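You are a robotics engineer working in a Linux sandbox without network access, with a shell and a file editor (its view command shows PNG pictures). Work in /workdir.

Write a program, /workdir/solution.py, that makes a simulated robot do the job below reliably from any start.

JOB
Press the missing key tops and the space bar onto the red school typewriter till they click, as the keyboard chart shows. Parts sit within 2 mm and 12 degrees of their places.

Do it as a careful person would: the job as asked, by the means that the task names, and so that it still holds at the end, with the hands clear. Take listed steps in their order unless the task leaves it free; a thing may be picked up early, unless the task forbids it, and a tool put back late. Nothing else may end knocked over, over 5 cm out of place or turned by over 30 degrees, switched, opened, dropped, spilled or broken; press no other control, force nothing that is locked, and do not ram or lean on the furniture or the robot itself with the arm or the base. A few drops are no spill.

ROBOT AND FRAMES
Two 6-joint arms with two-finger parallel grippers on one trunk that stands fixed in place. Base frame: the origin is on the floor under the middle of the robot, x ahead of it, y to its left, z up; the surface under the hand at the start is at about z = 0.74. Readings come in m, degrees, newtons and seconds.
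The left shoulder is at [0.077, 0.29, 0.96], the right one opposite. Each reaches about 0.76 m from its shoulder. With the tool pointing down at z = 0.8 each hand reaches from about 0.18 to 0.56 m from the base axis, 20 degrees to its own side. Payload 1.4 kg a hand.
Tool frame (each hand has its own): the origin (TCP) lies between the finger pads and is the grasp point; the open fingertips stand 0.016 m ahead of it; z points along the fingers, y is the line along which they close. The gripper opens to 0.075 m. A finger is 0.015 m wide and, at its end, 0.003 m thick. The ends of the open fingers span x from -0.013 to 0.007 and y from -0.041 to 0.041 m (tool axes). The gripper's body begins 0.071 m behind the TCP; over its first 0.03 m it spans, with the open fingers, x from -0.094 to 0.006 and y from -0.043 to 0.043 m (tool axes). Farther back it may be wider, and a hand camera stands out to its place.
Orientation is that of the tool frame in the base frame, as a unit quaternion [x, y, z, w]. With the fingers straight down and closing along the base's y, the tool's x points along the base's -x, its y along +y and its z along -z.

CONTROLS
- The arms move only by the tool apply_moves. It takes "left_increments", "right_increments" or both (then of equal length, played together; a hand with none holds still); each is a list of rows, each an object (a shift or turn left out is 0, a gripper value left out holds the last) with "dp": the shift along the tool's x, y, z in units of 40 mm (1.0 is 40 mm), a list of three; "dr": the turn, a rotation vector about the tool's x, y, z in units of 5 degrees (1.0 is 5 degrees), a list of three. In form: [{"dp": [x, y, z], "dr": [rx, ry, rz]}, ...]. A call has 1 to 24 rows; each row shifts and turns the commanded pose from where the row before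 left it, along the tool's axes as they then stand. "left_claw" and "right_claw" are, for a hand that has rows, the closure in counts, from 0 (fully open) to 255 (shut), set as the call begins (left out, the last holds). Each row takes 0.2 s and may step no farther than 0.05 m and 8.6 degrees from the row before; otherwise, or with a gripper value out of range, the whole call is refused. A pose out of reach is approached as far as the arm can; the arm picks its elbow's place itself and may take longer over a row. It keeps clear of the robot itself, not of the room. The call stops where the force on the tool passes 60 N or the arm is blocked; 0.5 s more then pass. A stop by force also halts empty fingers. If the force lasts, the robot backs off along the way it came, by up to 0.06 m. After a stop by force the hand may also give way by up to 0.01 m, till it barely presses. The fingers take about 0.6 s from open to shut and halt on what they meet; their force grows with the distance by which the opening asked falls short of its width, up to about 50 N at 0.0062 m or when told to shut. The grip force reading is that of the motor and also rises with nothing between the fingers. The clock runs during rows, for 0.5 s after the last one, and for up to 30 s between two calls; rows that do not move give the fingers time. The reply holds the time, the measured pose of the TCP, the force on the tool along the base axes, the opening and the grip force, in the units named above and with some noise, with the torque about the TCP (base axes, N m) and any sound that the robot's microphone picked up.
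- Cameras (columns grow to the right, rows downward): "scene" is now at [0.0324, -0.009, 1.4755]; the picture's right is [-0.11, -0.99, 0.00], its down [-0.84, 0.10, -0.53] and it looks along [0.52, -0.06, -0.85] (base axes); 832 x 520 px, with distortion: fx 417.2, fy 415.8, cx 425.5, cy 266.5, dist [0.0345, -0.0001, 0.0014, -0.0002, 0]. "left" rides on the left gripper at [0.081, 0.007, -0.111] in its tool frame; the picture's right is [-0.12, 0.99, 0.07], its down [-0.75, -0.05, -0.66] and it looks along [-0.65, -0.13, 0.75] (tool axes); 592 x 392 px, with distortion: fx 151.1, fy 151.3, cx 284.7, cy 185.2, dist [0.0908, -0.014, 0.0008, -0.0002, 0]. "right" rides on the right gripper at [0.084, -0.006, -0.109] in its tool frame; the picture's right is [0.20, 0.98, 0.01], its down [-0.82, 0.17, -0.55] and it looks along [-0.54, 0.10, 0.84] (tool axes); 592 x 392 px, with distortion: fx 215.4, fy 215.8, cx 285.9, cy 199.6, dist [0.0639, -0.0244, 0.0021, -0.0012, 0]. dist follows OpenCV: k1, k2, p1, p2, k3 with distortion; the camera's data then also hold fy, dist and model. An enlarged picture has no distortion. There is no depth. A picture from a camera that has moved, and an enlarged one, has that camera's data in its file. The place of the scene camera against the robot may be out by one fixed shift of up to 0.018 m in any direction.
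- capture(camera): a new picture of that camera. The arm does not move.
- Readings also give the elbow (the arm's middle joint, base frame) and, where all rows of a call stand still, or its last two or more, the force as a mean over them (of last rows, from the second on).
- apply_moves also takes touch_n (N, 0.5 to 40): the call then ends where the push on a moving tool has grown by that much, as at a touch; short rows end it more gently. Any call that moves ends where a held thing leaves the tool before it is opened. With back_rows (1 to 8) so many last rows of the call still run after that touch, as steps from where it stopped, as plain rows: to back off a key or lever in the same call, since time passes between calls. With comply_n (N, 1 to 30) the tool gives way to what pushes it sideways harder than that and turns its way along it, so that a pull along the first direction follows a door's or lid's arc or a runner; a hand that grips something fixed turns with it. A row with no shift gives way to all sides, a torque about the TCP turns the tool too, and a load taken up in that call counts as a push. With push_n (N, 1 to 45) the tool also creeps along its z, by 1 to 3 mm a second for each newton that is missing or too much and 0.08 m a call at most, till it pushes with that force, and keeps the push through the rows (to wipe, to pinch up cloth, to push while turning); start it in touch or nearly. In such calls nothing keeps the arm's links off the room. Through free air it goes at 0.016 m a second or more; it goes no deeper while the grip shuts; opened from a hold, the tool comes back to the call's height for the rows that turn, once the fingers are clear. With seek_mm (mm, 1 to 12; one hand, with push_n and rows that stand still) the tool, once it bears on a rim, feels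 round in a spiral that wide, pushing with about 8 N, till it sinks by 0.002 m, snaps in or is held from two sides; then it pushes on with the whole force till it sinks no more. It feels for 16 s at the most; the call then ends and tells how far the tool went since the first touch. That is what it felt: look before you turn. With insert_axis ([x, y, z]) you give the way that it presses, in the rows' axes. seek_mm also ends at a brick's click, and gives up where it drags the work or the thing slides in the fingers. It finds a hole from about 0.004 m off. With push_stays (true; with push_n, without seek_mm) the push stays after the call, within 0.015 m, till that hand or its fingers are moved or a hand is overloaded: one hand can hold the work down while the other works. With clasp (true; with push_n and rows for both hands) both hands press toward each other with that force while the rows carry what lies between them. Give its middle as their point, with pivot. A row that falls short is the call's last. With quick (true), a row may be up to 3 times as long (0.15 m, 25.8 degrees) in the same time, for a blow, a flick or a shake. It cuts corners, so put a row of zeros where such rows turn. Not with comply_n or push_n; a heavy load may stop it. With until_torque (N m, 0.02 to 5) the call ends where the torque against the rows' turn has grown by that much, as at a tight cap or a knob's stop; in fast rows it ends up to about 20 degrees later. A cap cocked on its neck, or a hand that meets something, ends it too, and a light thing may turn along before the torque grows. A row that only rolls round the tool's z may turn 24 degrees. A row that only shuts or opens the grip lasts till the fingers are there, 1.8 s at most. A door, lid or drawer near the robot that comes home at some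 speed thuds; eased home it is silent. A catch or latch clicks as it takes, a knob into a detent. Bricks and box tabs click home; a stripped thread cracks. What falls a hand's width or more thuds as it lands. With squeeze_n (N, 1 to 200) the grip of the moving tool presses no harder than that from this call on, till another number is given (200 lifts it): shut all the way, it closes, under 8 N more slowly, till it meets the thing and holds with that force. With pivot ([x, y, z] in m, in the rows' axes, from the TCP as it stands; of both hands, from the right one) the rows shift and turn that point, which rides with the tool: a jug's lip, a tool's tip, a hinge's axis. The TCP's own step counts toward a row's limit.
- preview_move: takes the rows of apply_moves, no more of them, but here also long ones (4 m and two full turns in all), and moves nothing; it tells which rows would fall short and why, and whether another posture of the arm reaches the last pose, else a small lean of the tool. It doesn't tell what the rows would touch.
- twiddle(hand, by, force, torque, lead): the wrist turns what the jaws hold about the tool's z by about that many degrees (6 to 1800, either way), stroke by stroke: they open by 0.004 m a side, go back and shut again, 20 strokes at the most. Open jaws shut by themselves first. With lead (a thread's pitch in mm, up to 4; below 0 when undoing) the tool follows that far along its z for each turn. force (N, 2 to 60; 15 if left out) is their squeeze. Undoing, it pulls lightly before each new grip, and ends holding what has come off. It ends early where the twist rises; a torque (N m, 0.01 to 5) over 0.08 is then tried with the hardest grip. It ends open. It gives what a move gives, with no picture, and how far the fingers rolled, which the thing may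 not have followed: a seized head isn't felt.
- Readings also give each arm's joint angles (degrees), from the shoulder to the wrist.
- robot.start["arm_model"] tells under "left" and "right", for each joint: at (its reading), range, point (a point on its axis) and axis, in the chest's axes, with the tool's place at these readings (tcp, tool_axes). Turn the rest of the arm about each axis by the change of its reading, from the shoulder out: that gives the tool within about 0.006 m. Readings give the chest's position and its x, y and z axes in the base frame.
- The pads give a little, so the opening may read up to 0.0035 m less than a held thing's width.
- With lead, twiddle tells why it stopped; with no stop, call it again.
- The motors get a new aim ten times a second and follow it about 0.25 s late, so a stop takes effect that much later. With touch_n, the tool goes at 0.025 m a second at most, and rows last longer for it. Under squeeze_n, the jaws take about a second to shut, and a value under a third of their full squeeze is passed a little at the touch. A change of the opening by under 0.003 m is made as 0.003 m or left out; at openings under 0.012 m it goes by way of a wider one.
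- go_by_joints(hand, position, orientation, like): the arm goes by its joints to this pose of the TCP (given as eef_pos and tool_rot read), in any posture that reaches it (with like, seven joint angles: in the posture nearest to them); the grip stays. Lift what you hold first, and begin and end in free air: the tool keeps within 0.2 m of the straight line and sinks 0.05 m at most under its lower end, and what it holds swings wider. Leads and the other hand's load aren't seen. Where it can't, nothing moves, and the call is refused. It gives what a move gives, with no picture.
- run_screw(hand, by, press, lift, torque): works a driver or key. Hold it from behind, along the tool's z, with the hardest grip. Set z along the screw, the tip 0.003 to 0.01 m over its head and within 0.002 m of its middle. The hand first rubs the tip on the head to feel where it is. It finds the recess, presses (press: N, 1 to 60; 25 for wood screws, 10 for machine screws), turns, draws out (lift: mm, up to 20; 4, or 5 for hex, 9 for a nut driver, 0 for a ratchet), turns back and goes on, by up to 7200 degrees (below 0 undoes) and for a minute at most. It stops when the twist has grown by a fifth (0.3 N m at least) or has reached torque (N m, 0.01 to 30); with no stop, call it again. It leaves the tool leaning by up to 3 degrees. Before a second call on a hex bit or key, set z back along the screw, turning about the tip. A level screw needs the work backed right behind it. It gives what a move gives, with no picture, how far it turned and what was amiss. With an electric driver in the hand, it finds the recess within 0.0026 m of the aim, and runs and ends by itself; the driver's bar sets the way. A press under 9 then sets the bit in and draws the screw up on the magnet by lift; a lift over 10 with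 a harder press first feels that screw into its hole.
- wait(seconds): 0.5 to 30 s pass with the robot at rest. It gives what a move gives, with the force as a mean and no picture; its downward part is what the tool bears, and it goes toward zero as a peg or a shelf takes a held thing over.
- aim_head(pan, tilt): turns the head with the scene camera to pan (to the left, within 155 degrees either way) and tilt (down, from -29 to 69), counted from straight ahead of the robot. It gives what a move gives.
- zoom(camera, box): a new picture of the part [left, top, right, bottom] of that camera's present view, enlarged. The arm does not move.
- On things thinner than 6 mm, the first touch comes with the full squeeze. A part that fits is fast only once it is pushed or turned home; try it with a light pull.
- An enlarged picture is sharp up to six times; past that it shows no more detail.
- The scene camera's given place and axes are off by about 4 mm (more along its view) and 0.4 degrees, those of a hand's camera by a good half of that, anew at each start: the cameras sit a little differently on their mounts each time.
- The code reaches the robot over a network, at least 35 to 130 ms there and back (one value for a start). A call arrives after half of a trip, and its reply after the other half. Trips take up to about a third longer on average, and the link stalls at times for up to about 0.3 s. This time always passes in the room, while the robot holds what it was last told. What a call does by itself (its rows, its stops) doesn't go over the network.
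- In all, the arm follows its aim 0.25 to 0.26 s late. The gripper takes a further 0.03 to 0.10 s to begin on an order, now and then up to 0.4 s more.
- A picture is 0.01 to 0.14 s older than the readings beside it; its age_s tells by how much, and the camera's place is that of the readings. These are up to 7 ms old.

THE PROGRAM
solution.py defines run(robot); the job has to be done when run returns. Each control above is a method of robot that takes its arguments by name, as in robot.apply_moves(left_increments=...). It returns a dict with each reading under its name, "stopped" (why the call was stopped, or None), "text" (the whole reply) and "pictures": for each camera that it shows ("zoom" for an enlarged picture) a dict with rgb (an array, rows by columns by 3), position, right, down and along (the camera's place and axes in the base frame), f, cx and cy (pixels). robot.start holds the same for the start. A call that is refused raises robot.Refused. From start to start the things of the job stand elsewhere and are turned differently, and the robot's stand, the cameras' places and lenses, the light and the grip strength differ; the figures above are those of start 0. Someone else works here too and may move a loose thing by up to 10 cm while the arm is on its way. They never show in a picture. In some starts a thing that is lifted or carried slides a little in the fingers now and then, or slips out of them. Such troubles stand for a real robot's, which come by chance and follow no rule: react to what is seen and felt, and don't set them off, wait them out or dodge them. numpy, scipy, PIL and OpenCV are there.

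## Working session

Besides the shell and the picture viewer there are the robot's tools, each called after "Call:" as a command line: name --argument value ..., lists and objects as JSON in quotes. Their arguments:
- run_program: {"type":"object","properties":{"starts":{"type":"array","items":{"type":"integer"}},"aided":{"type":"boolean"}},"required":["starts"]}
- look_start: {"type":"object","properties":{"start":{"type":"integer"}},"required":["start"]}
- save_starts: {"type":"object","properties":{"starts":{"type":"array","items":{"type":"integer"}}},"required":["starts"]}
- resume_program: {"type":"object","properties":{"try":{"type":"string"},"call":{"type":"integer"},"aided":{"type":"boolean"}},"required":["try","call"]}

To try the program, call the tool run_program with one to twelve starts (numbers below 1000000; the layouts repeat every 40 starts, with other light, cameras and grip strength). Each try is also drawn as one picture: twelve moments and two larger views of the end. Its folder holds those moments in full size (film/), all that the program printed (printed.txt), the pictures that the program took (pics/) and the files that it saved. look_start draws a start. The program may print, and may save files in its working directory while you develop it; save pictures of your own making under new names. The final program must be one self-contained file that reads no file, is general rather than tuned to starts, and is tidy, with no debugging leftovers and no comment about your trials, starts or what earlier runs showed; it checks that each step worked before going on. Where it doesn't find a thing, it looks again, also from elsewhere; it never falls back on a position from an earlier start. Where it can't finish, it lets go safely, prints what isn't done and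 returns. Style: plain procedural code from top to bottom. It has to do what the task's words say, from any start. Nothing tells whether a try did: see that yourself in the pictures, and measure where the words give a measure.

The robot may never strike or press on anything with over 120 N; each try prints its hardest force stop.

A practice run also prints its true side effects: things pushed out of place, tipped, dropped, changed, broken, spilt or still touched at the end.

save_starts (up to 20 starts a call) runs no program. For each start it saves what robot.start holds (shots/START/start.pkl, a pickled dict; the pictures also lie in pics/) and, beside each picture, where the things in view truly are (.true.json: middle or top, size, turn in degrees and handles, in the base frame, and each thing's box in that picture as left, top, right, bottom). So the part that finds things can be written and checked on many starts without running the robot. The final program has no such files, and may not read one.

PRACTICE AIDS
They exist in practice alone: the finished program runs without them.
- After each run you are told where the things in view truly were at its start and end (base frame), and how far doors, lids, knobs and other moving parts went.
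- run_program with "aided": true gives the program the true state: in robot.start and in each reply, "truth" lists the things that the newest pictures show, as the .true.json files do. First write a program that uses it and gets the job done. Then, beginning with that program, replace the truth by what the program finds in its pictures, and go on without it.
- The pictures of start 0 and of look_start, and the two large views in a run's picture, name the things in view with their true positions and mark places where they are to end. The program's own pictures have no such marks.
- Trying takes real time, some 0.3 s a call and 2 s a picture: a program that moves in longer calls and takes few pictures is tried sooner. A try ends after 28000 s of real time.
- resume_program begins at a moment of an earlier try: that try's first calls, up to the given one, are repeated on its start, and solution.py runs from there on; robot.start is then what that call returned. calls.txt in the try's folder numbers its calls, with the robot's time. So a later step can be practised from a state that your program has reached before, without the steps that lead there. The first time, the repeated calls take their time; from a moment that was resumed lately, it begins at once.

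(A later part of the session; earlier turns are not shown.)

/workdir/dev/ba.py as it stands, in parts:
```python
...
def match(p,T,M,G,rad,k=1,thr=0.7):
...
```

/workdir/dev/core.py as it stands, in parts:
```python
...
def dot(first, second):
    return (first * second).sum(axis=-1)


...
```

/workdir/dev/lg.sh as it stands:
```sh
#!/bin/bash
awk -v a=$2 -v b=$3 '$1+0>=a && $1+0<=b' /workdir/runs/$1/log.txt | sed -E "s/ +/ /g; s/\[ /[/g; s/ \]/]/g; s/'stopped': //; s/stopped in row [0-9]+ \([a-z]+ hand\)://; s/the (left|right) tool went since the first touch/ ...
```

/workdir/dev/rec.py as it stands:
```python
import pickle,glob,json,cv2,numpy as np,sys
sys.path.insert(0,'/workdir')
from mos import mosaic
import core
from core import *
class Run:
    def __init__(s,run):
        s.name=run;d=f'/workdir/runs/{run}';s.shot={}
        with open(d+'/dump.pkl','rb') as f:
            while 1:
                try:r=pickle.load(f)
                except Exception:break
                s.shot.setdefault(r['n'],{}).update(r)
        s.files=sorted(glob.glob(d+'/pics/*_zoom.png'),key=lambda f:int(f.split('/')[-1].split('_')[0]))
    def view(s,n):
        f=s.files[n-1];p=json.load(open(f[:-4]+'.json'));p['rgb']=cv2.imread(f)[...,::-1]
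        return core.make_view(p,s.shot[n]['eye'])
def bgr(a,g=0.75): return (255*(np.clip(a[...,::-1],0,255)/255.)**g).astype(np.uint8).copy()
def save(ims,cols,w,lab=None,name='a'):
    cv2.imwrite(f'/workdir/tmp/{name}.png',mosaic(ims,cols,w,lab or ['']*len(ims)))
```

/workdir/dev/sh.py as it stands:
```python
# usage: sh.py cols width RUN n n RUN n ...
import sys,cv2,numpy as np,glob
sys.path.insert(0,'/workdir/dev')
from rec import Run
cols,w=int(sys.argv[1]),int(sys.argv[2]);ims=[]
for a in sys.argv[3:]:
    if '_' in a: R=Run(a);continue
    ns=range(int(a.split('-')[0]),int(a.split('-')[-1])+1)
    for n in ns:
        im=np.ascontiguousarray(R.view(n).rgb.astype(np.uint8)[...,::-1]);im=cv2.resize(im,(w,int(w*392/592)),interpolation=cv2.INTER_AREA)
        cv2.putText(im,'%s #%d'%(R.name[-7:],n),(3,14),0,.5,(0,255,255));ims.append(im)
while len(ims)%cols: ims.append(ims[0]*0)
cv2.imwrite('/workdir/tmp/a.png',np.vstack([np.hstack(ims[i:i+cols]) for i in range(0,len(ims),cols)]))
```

```bash
cd /workdir && grep -E "PRESS|pushed|SEATED|heard|force" runs/024_start54/log.txt | sed -E "s/ +/ /g; s/\[ /[/g; s/ \]/]/g" | cut -c1-130 | sed -n 1,48p; python3 dev/sh.py 3 400 024_start55 150 151 152 153 165 176
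```

```text
 92.0 PRESS space bar left 35.0 0.0 12.0 [8. -124.6] 11.56
 106.4 pushed [0.86 1.49 0.99] [-0.1 0.26 -0.47] [0.9, -0.1, 6.4] 20 #52 (12, 12, 0, 0, 0.15) [-0.6, -0.6, 0.2]
 112.3 pushed [-1.13 -0.77 0.87] [-0.21 0.69 0.2] [-2.1, 1.5, 10.7] 30 #54 (13, 13, 0, 0, 0.15) [0.1, -1.2, -1.2]
 118.4 ! {'stopped': "stopped in row 9 (left hand): touch", 'heard': 'snap'}
 118.4 pushed [-0.37 -0.73 -0.38] [-0.9 0.96 0.12] [-1.5, -1.2, 15.1] 40 #56 (12, 12, 0, 0, 0.15) [-0.1, -1.9, -1.6]
 120.2 SEATED bar True 1 #57 (16, 16, 0, 0, 0.14) [0.6, 0.9, 1.7]
 193.0 PRESS B left 35.0 0.0 24.0 [-0.03 -105.05] 13.66
 198.8 pushed [-0.72 -2.06 0.27] [-0.16 0.19 0.28] [-0.9, 1.8, 5.8] 20 #87 (15, 15, 0, 0, 0.1) [-0.3, 0.2, -0.4]
 204.8 ! {'stopped': "stopped in row 8 (left hand): touch", 'heard': 'snap'}
 204.8 pushed [1.61 0.7 0.27] [0.23 -0.1 0.09] [-3.6, 3.1, 5.5] 30 #89 (15, 15, 0, 0, 0.09) [-0.2, -0.1, -0.6]
 206.6 SEATED B True 0.96 [0.03 0.11 0.] #90 (20, 20, 0, 0, 0.09) [1.0, -0.6, 1.2]
 275.1 PRESS C left 35.0 0.0 24.0 [-37.01 -105.05] 15.45
 280.9 pushed [-0.88 -1.88 0.61] [0.27 -0.23 0.23] [-2.4, 1.9, 4.3] 20 #118 (13, 13, 0, 0, 0.09) [0.2, 0.8, -0.4]
 287.2 ! {'stopped': "stopped in row 10 (left hand): touch", 'heard': 'snap'}
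 287.2 pushed [-0.94 0.07 0.05] [0.05 0.42 0.51] [-0.6, 1.5, 8.5] 30 #120 (13, 13, 0, 0, 0.09) [-0.3, -0.6, -1.3]
 288.9 SEATED C True 0.97 [0.01 0.15 0.] #121 (19, 19, 0, 0, 0.1) [1.5, 0.4, 1.1]
 362.4 PRESS X left 35.0 0.0 24.0 [-55.5 -105.05] 17.4
 368.5 pushed [-0.83 -1.33 1.19] [0.02 0.54 0.49] [-2.3, 0.8, 3.2] 20 #152 (14, 15, 0, 0, 0.12) [0.2, -0.1, -0.7]
 376.2 pushed [2.21 -0.4 0.2] [0.55 -0.15 1.02] [-0.1, 1.7, 9.6] 30 #155 (14, 14, 0, 0, 0.12) [0.8, 1.0, -1.5]
 382.5 pushed [0.27 -0.85 -0.11] [0.28 0.15 0.9] [-0.4, 1.6, 13.3] 40 #157 (13, 14, 0, 0, 0.13) [0.3, -0.7, -2.2]
 384.4 SEATED X False 0.95 [0.16 1.44 0.] #158 (18, 19, 0, 0, 0.12) [0.4, 0.2, 2.7]
 454.6 PRESS F left 35.0 0.0 24.0 [-25.65 -86.35] 19.42
 462.1 pushed [-0.38 0.21 0.97] [0.36 0.4 0.37] [0.1, 0.2, 5.8] 20 #188 (17, 19, 0, 0, 0.06) [0.0, 0.3, -0.3]
 468.2 pushed [-0.63 0.27 0.89] [0.78 0.33 0.66] [-2.4, 1.5, 7.3] 30 #190 (17, 19, 0, 0, 0.06) [0.3, 0.1, -0.9]
 474.7 pushed [0.84 -2.67 -0.39] [0.16 0.39 0.58] [-1.0, 2.5, 14.0] 40 #192 (17, 18, 0, 0, 0.06) [0.5, -0.3, -2.0]
 476.5 SEATED F False 0.95 [0.17 1.42 0.] #193 (21, 23, 0, 0, 0.07) [0.8, -0.0, 2.1]
 531.2 ! {'stopped': 'stopped in row 1 (left hand): the force on the tool passed its limit at 60 N (the readings are from after th
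 549.4 PRESS A left 32.09 0.0 24.0 [-80.04 -86.35] 21.5
 557.3 pushed [-0.42 0.49 1.31] [0.77 0.26 0.27] [-0.3, -0.1, 6.0] 20 #225 (16, 18, 0, 0, 0.15) [0.2, 0.5, -0.4]
 563.7 pushed [-0.53 -2.86 0.3] [0.06 0.39 0.35] [1.3, 2.2, 6.7] 30 #227 (16, 18, 0, 0, 0.16) [0.3, 0.6, -1.4]
 571.6 pushed [1.08 -1.48 0.19] [0.24 0.44 1.08] [-2.9, 1.7, 13.0] 40 #230 (15, 17, 0, 0, 0.16) [0.9, -0.2, -3.0]
 573.5 SEATED A False 0.97 [0.11 1.27 0.] #231 (18, 21, 0, 0, 0.12) [0.3, 0.1, 3.1]
 657.4 PRESS SHIFT left 35.0 0.0 24.0 [111.05 -106.2] 23.9
 671.7 pushed [1.41 -2.58 -0.16] [-0.29 0.08 0.17] [-1.2, 0.9, 5.5] 20 #266 (16, 16, 0, 0, 0.14) [-0.3, 0.3, -0.0]
 677.1 ! {'stopped': "stopped in row 6 (left hand): touch", 'heard': 'snap'}
 677.1 pushed [0.27 0.21 0.02] [-0.1 -0.1 0.26] [-2.3, 2.3, 8.9] 30 #268 (16, 16, 0, 0, 0.14) [-0.1, -0.0, -0.3]
 678.8 SEATED SHIFT True 0.89 [-0.04 0.18 0.] #269 (19, 19, 0, 0, 0.14) [1.2, -0.7, 0.8]
 718.6 PRESS M left 35.0 0.0 24.0 [36.95 -105.05] 25.2
 734.2 ! {'stopped': "stopped in row 8 (left hand): touch", 'heard': 'snap'}
 734.2 pushed [0.06 0.79 0.02] [0.21 0.14 0.4] [1.7, -0.2, 5.5] 20 #288 (17, 17, 0, 0, 0.06) [-0.2, 0.1, -0.4]
 736.0 SEATED M True 0.96 [-0.06 -0.06 0.] #289 (21, 22, 0, 0, 0.07) [1.0, -0.1, 0.6]
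 763.9 PRESS N left 35.0 0.0 24.0 [18.46 -105.05] 26.21
 769.9 pushed [-0.72 -2. 0.38] [-0.01 0.17 0.58] [-1.0, 1.7, 6.3] 20 #303 (18, 19, 0, 0, 0.06) [0.1, -0.2, -0.3]
 775.8 ! {'stopped': "stopped in row 8 (left hand): touch", 'heard': 'snap'}
 775.8 pushed [-0.54 0.88 0.16] [0.34 0.14 0.54] [-1.9, 0.5, 3.7] 30 #305 (18, 19, 0, 0, 0.06) [-0.0, 0.2, -0.9]
 777.5 SEATED N True 0.96 [-0.09 -0.08 0.] #306 (24, 26, 0, 0, 0.07) [1.2, -0.3, 1.0]
 805.6 PRESS V left 35.0 0.0 24.0 [-18.52 -105.05] 27.18
 811.4 pushed [0.94 -2.23 0.1] [-0.07 0.07 0.25] [-0.1, 1.1, 5.9] 20 #320 (18, 20, 0, 0, 0.07) [-0.1, 0.1, -0.6]
```

View /workdir/tmp/a.png

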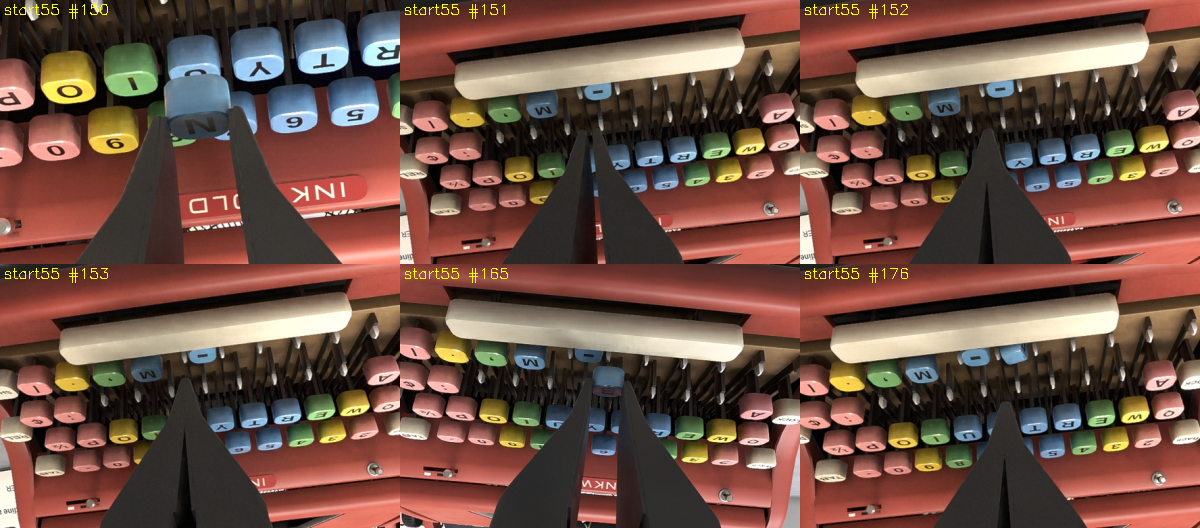

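```bash
cd /workdir && python3 - <<'E'
import re,glob,numpy as np
A=[];B=[]
for f in glob.glob('runs/024_*/log.txt'):
    t=open(f).read()
    for b in re.split(r'\n(?= *[\d.]+ (?:PRESS|PART))',t):
        m=re.match(r' *[\d.]+ PRESS (\S+) (\S+) \S+ (\S+) (\S+)',b)
        if not m or m[1]=='space':continue
        s=re.search(r'sits #\d+ (\S+) \[ *(\S+) +(\S+)',b);e=re.search(r'SEATED \S+ (\S+) (\S+) \[ *(\S+) +(\S+)',b)
        if not(s and e):continue
        q=round(float(m[3]));k={0:(0,1),90:(-1,0),-90:(1,0),-270:(-1,0)}[q]
        sn='snap' in b
        if sn: A.append((np.dot(k,[float(s[2]),float(s[3])]),float(s[1])));B.append((np.dot(k,[float(e[3]),float(e[4])]),float(e[2])))
        elif e[1]=='False': print(f[9:16],m[1],q,m[4],s[3],e[4],end='; ')
print()
for X in A,B: print(len(X),np.percentile(np.array(X),[0,1,5,50,95,99,100],axis=0).T.round(2))
E
grep -n -E "^ ?(36[2-9]|37[0-9])\.[0-9] " runs/024_start54/log.txt | head -3 | cut -c1-100; awk '$2>=376 && $2<=385' runs/024_start54/calls.txt; dev/lg.sh 024_start54 514 535 220
```

```text
start64 SHIFT 0 24.0 1.93 1.89; start64 D 0 24.0 1.26 1.51; start50 N 0 24.0 -0.09 -0.09; start50 B 0 24.0 0.08 0.08; start50 C 0 24.0 0.17 0.16; start50 X 0 24.0 0.37 0.38; start50 F 0 24.0 0.04 0.04; start50 N 0 24.0 -0.1 -0.07; start50 B 0 24.0 0.06 0.06; start50 V 0 24.0 0.05 0.05; start50 C 0 24.0 0.14 0.15; start50 K 0 24.0 -0.02 -0.; start50 J 0 24.0 0.01 0.03; start50 H 0 24.0 -0. -0.; start54 X 0 24.0 1.77 1.44; start54 F 0 24.0 1.4 1.42; start54 A 0 24.0 1.37 1.27; start43 C 0 24.0 0.13 0.15; start43 X 0 24.0 0.22 0.23; start43 Z 0 24.0 0.23 0.22; start43 SHIFT 0 24.0 -0.08 -0.09; start43 G 0 24.0 -0.05 -0.04; start43 F 0 24.0 -0. 0.01; start43 A 0 24.0 -0.01 0.01; start55 X 0 24.0 1.63 1.46; start55 Z 0 24.0 1.81 1.76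; 
196 [[0.95 1.03 1.12 1.59 2.01 2.18 2.22]
 [0.89 0.9  0.93 0.96 0.99 0.99 0.99]]
196 [[-0.17 -0.11 -0.08  0.01  0.22  0.26  0.29]
 [ 0.89  0.91  0.94  0.97  0.99  0.99  1.  ]]
192: 362.4 PRESS X left 35.0 0.0 24.0 [ -55.5  -105.05] 17.4
193: 364.1  approach 22 #150 (17, 18, 0, 0, 0.12) [0.6, -0.8, 1.1]
194: 364.1  sits #150 0.98 [0.22 1.77 0.  ]
317 376.2 s apply_moves
318 376.3 s zoom
319 378.0 s apply_moves
320 379.8 s apply_moves
321 379.9 s zoom
322 382.5 s apply_moves
323 382.6 s zoom
324 384.4 s apply_moves
325 384.5 s zoom
 514.9 PART A left 35.0 0.0 28.0 [-80.04 -86.35] 20.69
 524.9 approach 35 #208 (21, 23, 0, 0, 0.06) [-0.6, -4.9, -5.1]
 524.9 on peg 0.99 [-0.27 -0.29 0.]
 526.8 align 9 [1.32 -0.62 -0.97] [0.09 0.09 0.02] #209 (18, 20, 0, 0, 0.05) [-1.3, 0.9, 0.4] m1 a0
 528.4 align 0 [0.97 -0.26 -0.21] [0.08 0.08 -0.01] #210 (16, 18, 0, 0, 0.05) [-0.1, -0.4, 0.1] m1 a0
 529.9 align 0 [-0.66 0.29 -0.26] [0.06 0.09 -0.05] #211 (17, 19, 0, 0, 0.05) [-0.3, -0.0, -0.0] m1 a1
 531.2 ! {' the force on the tool passed its limit at 60 N (the readings are from after the stop); '}
 531.2 gripped 13.9 14.27 8.9 [3.08 -0.09 12.52] [-0.01 -0.15 -0.19] #212 (19, 21, 0, 0, 0.05) [0.2, 0.3, 0.5]
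```

```bash
cd /workdir && grep -B4 -A2 "passed its limit" runs/024_start{50,70}/log.txt runs/024_start54/log.txt | sed -E "s/ +/ /g; s/runs.024_start//; s/.log.txt//" | cut -c1-150; cat > solution.py <<'E'
import numpy as np
from scipy.spatial.transform import Rotation
def run(robot):
    R=Rotation.from_quat(robot.start['left_tool_rot']).as_matrix()
    p=np.array(robot.start['left_eef_pos'])
    for n in (3,3,3):
        try:
            r=robot.apply_moves(left_increments=[{}]*n,push_n=45,insert_axis=(-R[2]).tolist())
        except robot.Refused as e:
            print('refused',e);r=robot.apply_moves(left_increments=[{}]*n,push_n=45)
        print(r['clock'],1000*(np.array(r['left_eef_pos'])-p),r['left_force'],r.get('heard'),r['stopped'],[k for k in r if not k.startswith(('left','right'))])
    r=robot.apply_moves(left_increments=[{}]*3);print(r['clock'],1000*(np.array(r['left_eef_pos'])-p),r['left_force'])
    r=robot.apply_moves(left_increments=[{'dp':(R[2]/4).tolist()}]*5);print(r['clock'],1000*(np.array(r['left_eef_pos'])-p),r['left_force'])
E
```

```text
50- 886.0 approach 35 #390 (5, 5, 60, 62, 0.09) [-0.2, -1.3, 0.1]
50- 886.0 on peg 0.97 [ 0.1 -0.07 0. ]
50- 887.9 align 9 [-1.23 -0.66 1.12] [ 0.29 -0.06 -0.08] #391 (10, 10, 54, 54, 0.06) [1.4, 0.4, -0.1] m1 a0
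50- 889.3 align 0 [-0.31 0.48 0.04] [ 0.34 -0.08 -0.17] #392 (10, 10, 52, 53, 0.07) [0.4, 0.1, -0.2] m1 a0
50: 891.0 ! {'stopped': 'stopped in row 1 (left hand): the force on the tool passed its limit at 60 N (the readings are from after the stop); '}
50- 891.0 gripped 13.4 13.53 8.7 [ 5.25 -0.16 13.96] [-0.15 0.42 -0.37] #393 (8, 9, 52, 55, 0.07) [-1.8, 0.1, -0.2]
50- 896.0 approach 45 #394 (32, 34, 0, 0, 0.05) [-2.3, -0.4, -1.6]
--
70- 633.9 approach 35 #230 (7, 7, 53, 53, 0.05) [2.8, -1.8, -1.6]
70- 633.9 on peg 0.94 [-0.09 0.11 0. ]
70- 635.9 align 9 [ 0.73 0.52 -0.01] [ 0.18 -0.27 -0.05] #231 (8, 8, 50, 50, 0.05) [-1.1, 0.9, 0.6] m1 a0
70- 637.5 align 0 [-0.46 -0.73 0.06] [-0.27 0.16 -0.12] #232 (8, 8, 47, 50, 0.05) [-0.0, 0.3, 0.1] m1 a0
70: 639.1 ! {'stopped': 'stopped in row 1 (left hand): the force on the tool passed its limit at 60 N (the readings are from after the stop); '}
70- 639.1 gripped 13.5 13.96 7.9 [ 2.59 -0.58 13.83] [ 0.14 -0.19 -0.23] #233 (7, 7, 46, 49, 0.06) [-0.2, -0.0, 0.0]
70- 644.4 approach 45 #234 (21, 21, 0, 0, 0.09) [-0.3, -0.5, -1.9]
--
54- 524.9 on peg 0.99 [-0.27 -0.29 0. ]
54- 526.8 align 9 [ 1.32 -0.62 -0.97] [0.09 0.09 0.02] #209 (18, 20, 0, 0, 0.05) [-1.3, 0.9, 0.4] m1 a0
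54- 528.4 align 0 [ 0.97 -0.26 -0.21] [ 0.08 0.08 -0.01] #210 (16, 18, 0, 0, 0.05) [-0.1, -0.4, 0.1] m1 a0
54- 529.9 align 0 [-0.66 0.29 -0.26] [ 0.06 0.09 -0.05] #211 (17, 19, 0, 0, 0.05) [-0.3, -0.0, -0.0] m1 a1
54: 531.2 ! {'stopped': 'stopped in row 1 (left hand): the force on the tool passed its limit at 60 N (the readings are from after the stop); '}
54- 531.2 gripped 13.9 14.27 8.9 [ 3.08 -0.09 12.52] [-0.01 -0.15 -0.19] #212 (19, 21, 0, 0, 0.05) [0.2, 0.3, 0.5]
54- 535.8 approach 45 #213 (17, 19, 0, 0, 0.16) [2.1, 7.2, 8.7]
--
54- 866.4 on peg 0.95 [0.17 0.01 0. ]
54- 868.4 align 9 [ 1.44 -0.49 -0.32] [-0.32 0.02 0.13] #344 (8, 8, 52, 52, 0.05) [-1.0, 0.1, -0.5] m1 a0
54- 869.9 align 0 [ 0.87 -0.08 -0.12] [0.06 0.11 0.08] #345 (9, 9, 54, 55, 0.05) [-0.8, 0.2, 0.5] m1 a0
54- 871.5 align 0 [-0.76 -0.48 0.18] [0.04 0.17 0.11] #346 (9, 9, 50, 51, 0.05) [0.6, -0.1, -0.0] m1 a1
54: 873.1 ! {'stopped': 'stopped in row 1 (left hand): the force on the tool passed its limit at 60 N (the readings are from after the stop); '}
54- 873.1 gripped 16.4 16.57 9.1 [ 3.43 0.31 13.45] [ 0.16 0.03 -0.12] #347 (7, 10, 53, 54, 0.05) [-0.8, 0.3, 0.1]
54- 878.9 approach 45 #348 (20, 23, 0, 0, 0.15) [0.2, 1.0, 0.3]
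```

Call:
resume_program --try "024_start54" --call 322

```text
start 54: the program ran to its end; ended at 389 s after 5 calls; force stops 0; side effects: the hand isn't clear of top x; picture: runs/025_start54/film.png
truly, at the start (base frame, m): red school typewriter middle [0.458, 0.034, 0.818], turned -180.0 degrees; space bar middle [0.481, -0.205, 0.764], turned -90.0 degrees; letter a key top middle [0.358, -0.205, 0.764], turned -90.0 degrees; letter s key top middle [0.51, 0.39, 0.764], turned -101.0 degrees; letter d key top middle [0.421, 0.359, 0.764], turned -101.0 degrees; letter f key top middle [0.399, -0.252, 0.764], turned -90.0 degrees; letter g key top middle [0.452, 0.305, 0.764], turned -101.0 degrees; letter h key top middle [0.358, -0.252, 0.764], turned -90.0 degrees; letter j key top middle [0.399, -0.205, 0.764], turned -90.0 degrees; letter k key top middle [0.492, 0.297, 0.764], turned -101.0 degrees; letter l key top middle [0.47, 0.398, 0.764], turned -101.0 degrees; letter z key top middle [0.411, 0.313, 0.764], turned -101.0 degrees; letter x key top middle [0.44, -0.205, 0.764], turned -90.0 degrees; letter c key top middle [0.399, -0.158, 0.764], turned -90.0 degrees; letter v key top middle [0.43, 0.406, 0.764], turned -101.0 degrees; letter b key top middle [0.44, -0.158, 0.764], turned -90.0 degrees
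truly, at the end (base frame, m): red school typewriter middle [0.458, 0.035, 0.818], turned -180.0 degrees; space bar middle [0.442, 0.156, 0.778], turned -179.0 degrees; letter a key top middle [0.358, -0.205, 0.764], turned -90.0 degrees; letter s key top middle [0.51, 0.39, 0.764], turned -101.0 degrees; letter d key top middle [0.421, 0.359, 0.764], turned -101.0 degrees; letter f key top middle [0.399, -0.252, 0.764], turned -90.0 degrees; letter g key top middle [0.452, 0.305, 0.764], turned -101.0 degrees; letter h key top middle [0.358, -0.253, 0.764], turned -90.0 degrees; letter j key top middle [0.399, -0.205, 0.764], turned -90.0 degrees; letter k key top middle [0.492, 0.297, 0.764], turned -101.0 degrees; letter l key top middle [0.47, 0.398, 0.764], turned -101.0 degrees; letter z key top middle [0.411, 0.313, 0.764], turned -101.0 degrees; letter v key top middle [0.43, 0.406, 0.764], turned -101.0 degrees; letter n key top middle [0.501, 0.343, 0.764], turned -101.0 degrees; letter m key top middle [0.358, -0.158, 0.764], turned -90.0 degrees; shift key top middle [0.461, 0.351, 0.764], turned -101.0 degrees
383.7 [-4.   0.6 -8.6] [-2.4, 3.7, 32.0] None None ['stopped', 'text', 'clock', 'chest position', 'chest axes', 'pictures']
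385.1 [ -4.5   0.7 -10.6] [-5.0, 6.7, 42.2] None None ['stopped', 'text', 'clock', 'chest position', 'chest axes', 'pictures']
386.3 [ -4.7   0.  -11. ] [-4.2, 7.8, 46.2] snap None ['stopped', 'text', 'clock', 'chest position', 'chest axes', 'heard', 'pictures']
387.5 [ -4.7   0.  -11. ] [-4.0, 7.8, 46.5]
389.1 [-5.1 -0.6  9.4] [0.6, 0.3, -0.3]
```

```bash
cd /workdir && grep -A1 "passed its limit" runs/0{1,2}*/log.txt | grep -v '^--' | sed -E "s/ +/ /g; s/runs.//; s/.log.txt//; s/.'stopped': 'stopped //; s/the force on the tool passed its limit//; s/\(the readings.*//" | cut -c1-90 | paste - - | tail -22; ls runs/024_start50; grep -c gripped runs/02[0-4]*/log.txt | awk -F: '{s+=$2} END {print s}'; awk '$2>=887 && $2<=892' runs/024_start50/calls.txt;  awk '$2>=528 && $2<=532' runs/024_start54/calls.txt
```

```text
023_start14: 163.9 ! in row 4 (left hand):  at 65 N 	023_start14- 163.9 align 0 [ 0.44 -1.23 3.71] [ 0.02 -0.34 0.27] #72 (12, 13, 0, 0, 0.21) 
023_start14: 182.2 ! in row 4 (left hand):  at 67 N 	023_start14- 182.2 align 0 [-0.65 -0.62 4. ] [ 0.07 -0.3 0.09] #82 (12, 13, 0, 0, 0.21) [-
023_start14: 200.5 ! in row 4 (left hand):  at 70 N 	023_start14- 200.5 LOST #92 (1, 1, 0, 0, 21.88) None
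023_start14: 263.5 ! in row 4 (left hand):  at 62 N 	023_start14- 263.5 align 0 [ 0.38 -1.18 4. ] [-0.24 -0.59 0.58] #115 (13, 16, 0, 0, 0.11) 
023_start14: 281.6 ! in row 4 (left hand):  at 63 N 	023_start14- 281.6 align 0 [ 0.45 -0.53 4.01] [-0.28 -0.4 0.43] #125 (13, 16, 0, 0, 0.11) 
023_start14: 299.6 ! in row 4 (left hand):  at 63 N 	023_start14- 299.6 align 0 [ 0.31 -1.27 3.98] [-0.01 -0.61 0.52] #135 (14, 16, 0, 0, 0.11)
023_start14: 317.6 ! in row 4 (left hand):  at 66 N 	023_start14- 317.6 align 0 [ 0.63 -0.82 4.08] [ 0.14 -0.33 0.38] #145 (13, 16, 0, 0, 0.11)
023_start27: 147.0 ! in row 4 (left hand):  at 63 N 	023_start27- 147.0 LOST #72 (1, 1, 0, 0, 21.9) None
023_start3: 327.8 ! in row 4 (left hand):  at 70 N 	023_start3- 327.8 LOST #164 (1, 1, 0, 0, 21.88) None
023_start3: 389.4 ! in row 4 (left hand):  at 62 N 	023_start3- 389.4 align 0 [-0.08 -0.21 3.81] [ 0.16 -0.52 0.32] #188 (14, 16, 0, 0, 0.1) [
023_start3: 405.1 ! in row 4 (left hand):  at 64 N 	023_start3- 405.1 align 0 [-1.8 -1.23 3.93] [0.2 0.03 0.45] #197 (14, 16, 0, 0, 0.1) [-5.2
023_start3: 423.7 ! in row 4 (left hand):  at 65 N 	023_start3- 423.7 align 0 [-1. -0.38 3.88] [-0.1 -0.3 0.44] #208 (14, 16, 0, 0, 0.1) [-5.2
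023_start3: 440.8 ! in row 4 (left hand):  at 64 N 	023_start3- 440.8 align 0 [-1.26 -0.96 3.84] [-0. -0.26 0.54] #218 (14, 16, 0, 0, 0.1) [-5
023_start3: 622.7 ! in row 4 (left hand):  at 62 N 	023_start3- 622.7 LOST #301 (4, 4, 0, 0, 0.77) None
023_start3: 639.6 ! in row 4 (left hand):  at 62 N 	023_start3- 639.6 LOST #311 (3, 3, 0, 0, 7.02) None
023_start3: 658.1 ! in row 4 (left hand):  at 61 N 	023_start3- 658.1 LOST #322 (3, 3, 0, 0, 7.06) None
023_start3: 673.8 ! in row 4 (left hand):  at 61 N 	023_start3- 673.8 LOST #331 (4, 4, 0, 0, 0.78) None
023_start37: 206.5 ! in row 15 (left hand):  at 63 N 	023_start37- 206.5 LOST #124 (0, 0, 0, 0, inf) None
024_start50: 891.0 ! in row 1 (left hand):  at 60 N 	024_start50- 891.0 gripped 13.4 13.53 8.7 [ 5.25 -0.16 13.96] [-0.15 0.42 -0.37] #393 (8, 
024_start54: 531.2 ! in row 1 (left hand):  at 60 N 	024_start54- 531.2 gripped 13.9 14.27 8.9 [ 3.08 -0.09 12.52] [-0.01 -0.15 -0.19] #212 (19
024_start54: 873.1 ! in row 1 (left hand):  at 60 N 	024_start54- 873.1 gripped 16.4 16.57 9.1 [ 3.43 0.31 13.45] [ 0.16 0.03 -0.12] #347 (7, 1
024_start70: 639.1 ! in row 1 (left hand):  at 60 N 	024_start70- 639.1 gripped 13.5 13.96 7.9 [ 2.59 -0.58 13.83] [ 0.14 -0.19 -0.23] #233 (7,
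calls.txt
dump.pkl
film
film.png
log.txt
pics
printed.txt
solution.py
476
817 887.9 s apply_moves
818 887.9 s zoom
819 889.3 s apply_moves
820 889.4 s zoom
821 891.0 s apply_moves
822 891.1 s zoom
437 528.4 s apply_moves
438 528.5 s zoom
439 529.9 s apply_moves
440 530.0 s zoom
441 531.2 s apply_moves
442 531.3 s zoom
```

```bash
cd /workdir && cat > solution.py <<'E'
def run(robot):
    print(robot.start['text'][:900])
    for n in range(4):
        r=robot.apply_moves(left_increments=[{}]*6,left_claw=255,squeeze_n=6)
        print(r['text'][:1200] if r['stopped'] else (r['clock'],r['left_width'],r['left_force']))
        r=robot.apply_moves(left_increments=[{}]*4,left_claw=183)
E
```

```text
(no output)
```

Call:
resume_program --try "024_start54" --call 440

```text
start 54: the program ran to its end; ended at 546 s after 8 calls; force stops 0; side effects: the hand isn't clear of top a; picture: runs/026_start54/film.png
truly, at the start (base frame, m): red school typewriter middle [0.458, 0.034, 0.818], turned -180.0 degrees; space bar middle [0.481, -0.205, 0.764], turned -90.0 degrees; letter a key top middle [0.358, -0.205, 0.764], turned -90.0 degrees; letter s key top middle [0.51, 0.39, 0.764], turned -101.0 degrees; letter d key top middle [0.421, 0.359, 0.764], turned -101.0 degrees; letter f key top middle [0.399, -0.252, 0.764], turned -90.0 degrees; letter g key top middle [0.452, 0.305, 0.764], turned -101.0 degrees; letter h key top middle [0.358, -0.252, 0.764], turned -90.0 degrees; letter j key top middle [0.399, -0.205, 0.764], turned -90.0 degrees; letter k key top middle [0.492, 0.297, 0.764], turned -101.0 degrees; letter l key top middle [0.47, 0.398, 0.764], turned -101.0 degrees; letter z key top middle [0.411, 0.313, 0.764], turned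 -101.0 degrees; letter x key top middle [0.44, -0.205, 0.764], turned -90.0 degrees; letter c key top middle [0.399, -0.158, 0.764], turned -90.0 degrees; letter v key top middle [0.43, 0.406, 0.764], turned -101.0 degrees; letter b key top middle [0.44, -0.158, 0.764], turned -90.0 degrees
truly, at the end (base frame, m): red school typewriter middle [0.458, 0.035, 0.818], turned -180.0 degrees; space bar middle [0.442, 0.156, 0.778], turned -179.0 degrees; letter a key top middle [0.403, 0.118, 0.789], turned -179.0 degrees; letter f key top middle [0.475, 0.119, 0.791], turned -177.0 degrees; letter h key top middle [0.358, -0.253, 0.764], turned -90.0 degrees; letter j key top middle [0.399, -0.205, 0.764], turned -90.0 degrees; letter x key top middle [0.504, 0.137, 0.782], turned -177.0 degrees; letter c key top middle [0.486, 0.137, 0.781], turned 179.0 degrees; letter b key top middle [0.449, 0.137, 0.781], turned -180.0 degrees; letter m key top middle [0.358, -0.158, 0.764], turned -90.0 degrees; shift key top middle [0.44, -0.252, 0.764], turned -90.0 degrees; key top rack middle [0.458, 0.352, 0.753], turned -101.0 degrees; key top rack middle [0.411, -0.205, 0.753], turned -90.0 degrees
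truly, parts that move: brown carton left bottom flap turns from 90 (shut) to 0 (open) degrees: 0 at the start, 0 to 0 on the way, 0 at the end; brown carton back bottom flap turns from 90 (shut) to 0 (open) degrees: 0 at the start, 0 to 0 on the way, 0 at the end
2.85 times; it has an f, cx and cy of its own
(532.4, 0.0139, [0.5, -0.6, 0.9])
(536.4, 0.0139, [-0.8, 0.1, 0.8])
(540.5, 0.0139, [0.4, 0.7, 0.1])
(544.3, 0.0139, [-0.4, 0.2, 0.0])
```

```bash
cd /workdir && for r in runs/0{17,18,19,20,21,22,23}_*; do echo $r $(grep -c gripped $r/log.txt); done | awk '{split($1,a,"_");s[a[1]]+=$2} END {for(k in s) print k,s[k]}' | sort; for r in 019 021 023; do f=$(ls runs/${r}_*/solution.py | head -1); grep -n "squeeze_n" $f | cut -c1-140; done; python3 dev/sh.py 4 300 024_start50 392 393 >/dev/null; cp tmp/a.png tmp/b.png;  python3 dev/sh.py 4 300 024_start54 211 212 346 347; python3 -c "
import cv2,numpy as np
a=cv2.imread('tmp/a.png');b=cv2.imread('tmp/b.png');w=max(a.shape[1],b.shape[1]);p=lambda i:np.pad(i,((0,0),(0,w-i.shape[1]),(0,0)));cv2.imwrite('tmp/a.png',np.vstack([p(a),p(b)]))"
```

```text
runs/017 183
runs/018 101
runs/019 0
runs/020 40
runs/021 2
runs/022 18
runs/023 164
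864:    play(job, hand, [{}] * 6, 0, squeeze_n=6)
874:    lift(job, hand, thing, 35, 5, width=0, squeeze_n=12 if part.name in GLYPHS else 20)
888:    play(job, hand, [{}] * 6, 0, squeeze_n=6)
898:    lift(job, hand, thing, 35, 5, width=0, squeeze_n=12 if part.name in GLYPHS else 20)
1055:    play(job, hand, [{}] * 6, 0, squeeze_n=6)
1061:        follow(job, hand, [start] * 3 + [pose for pair in zip(way, way[1:]) for pose in line(*pair, 11)], 0, squeeze_n=squeeze)
890:    play(job, hand, [{}] * 6, 0, squeeze_n=6)
900:    lift(job, hand, thing, 35, 5, width=0, squeeze_n=12 if part.name in GLYPHS else 20)
1060:    play(job, hand, [{}] * 6, 0, squeeze_n=6)
1066:        follow(job, hand, [start] * 3 + [pose for pair in zip(way, way[1:]) for pose in line(*pair, 11)], 0, squeeze_n=squeeze)
```

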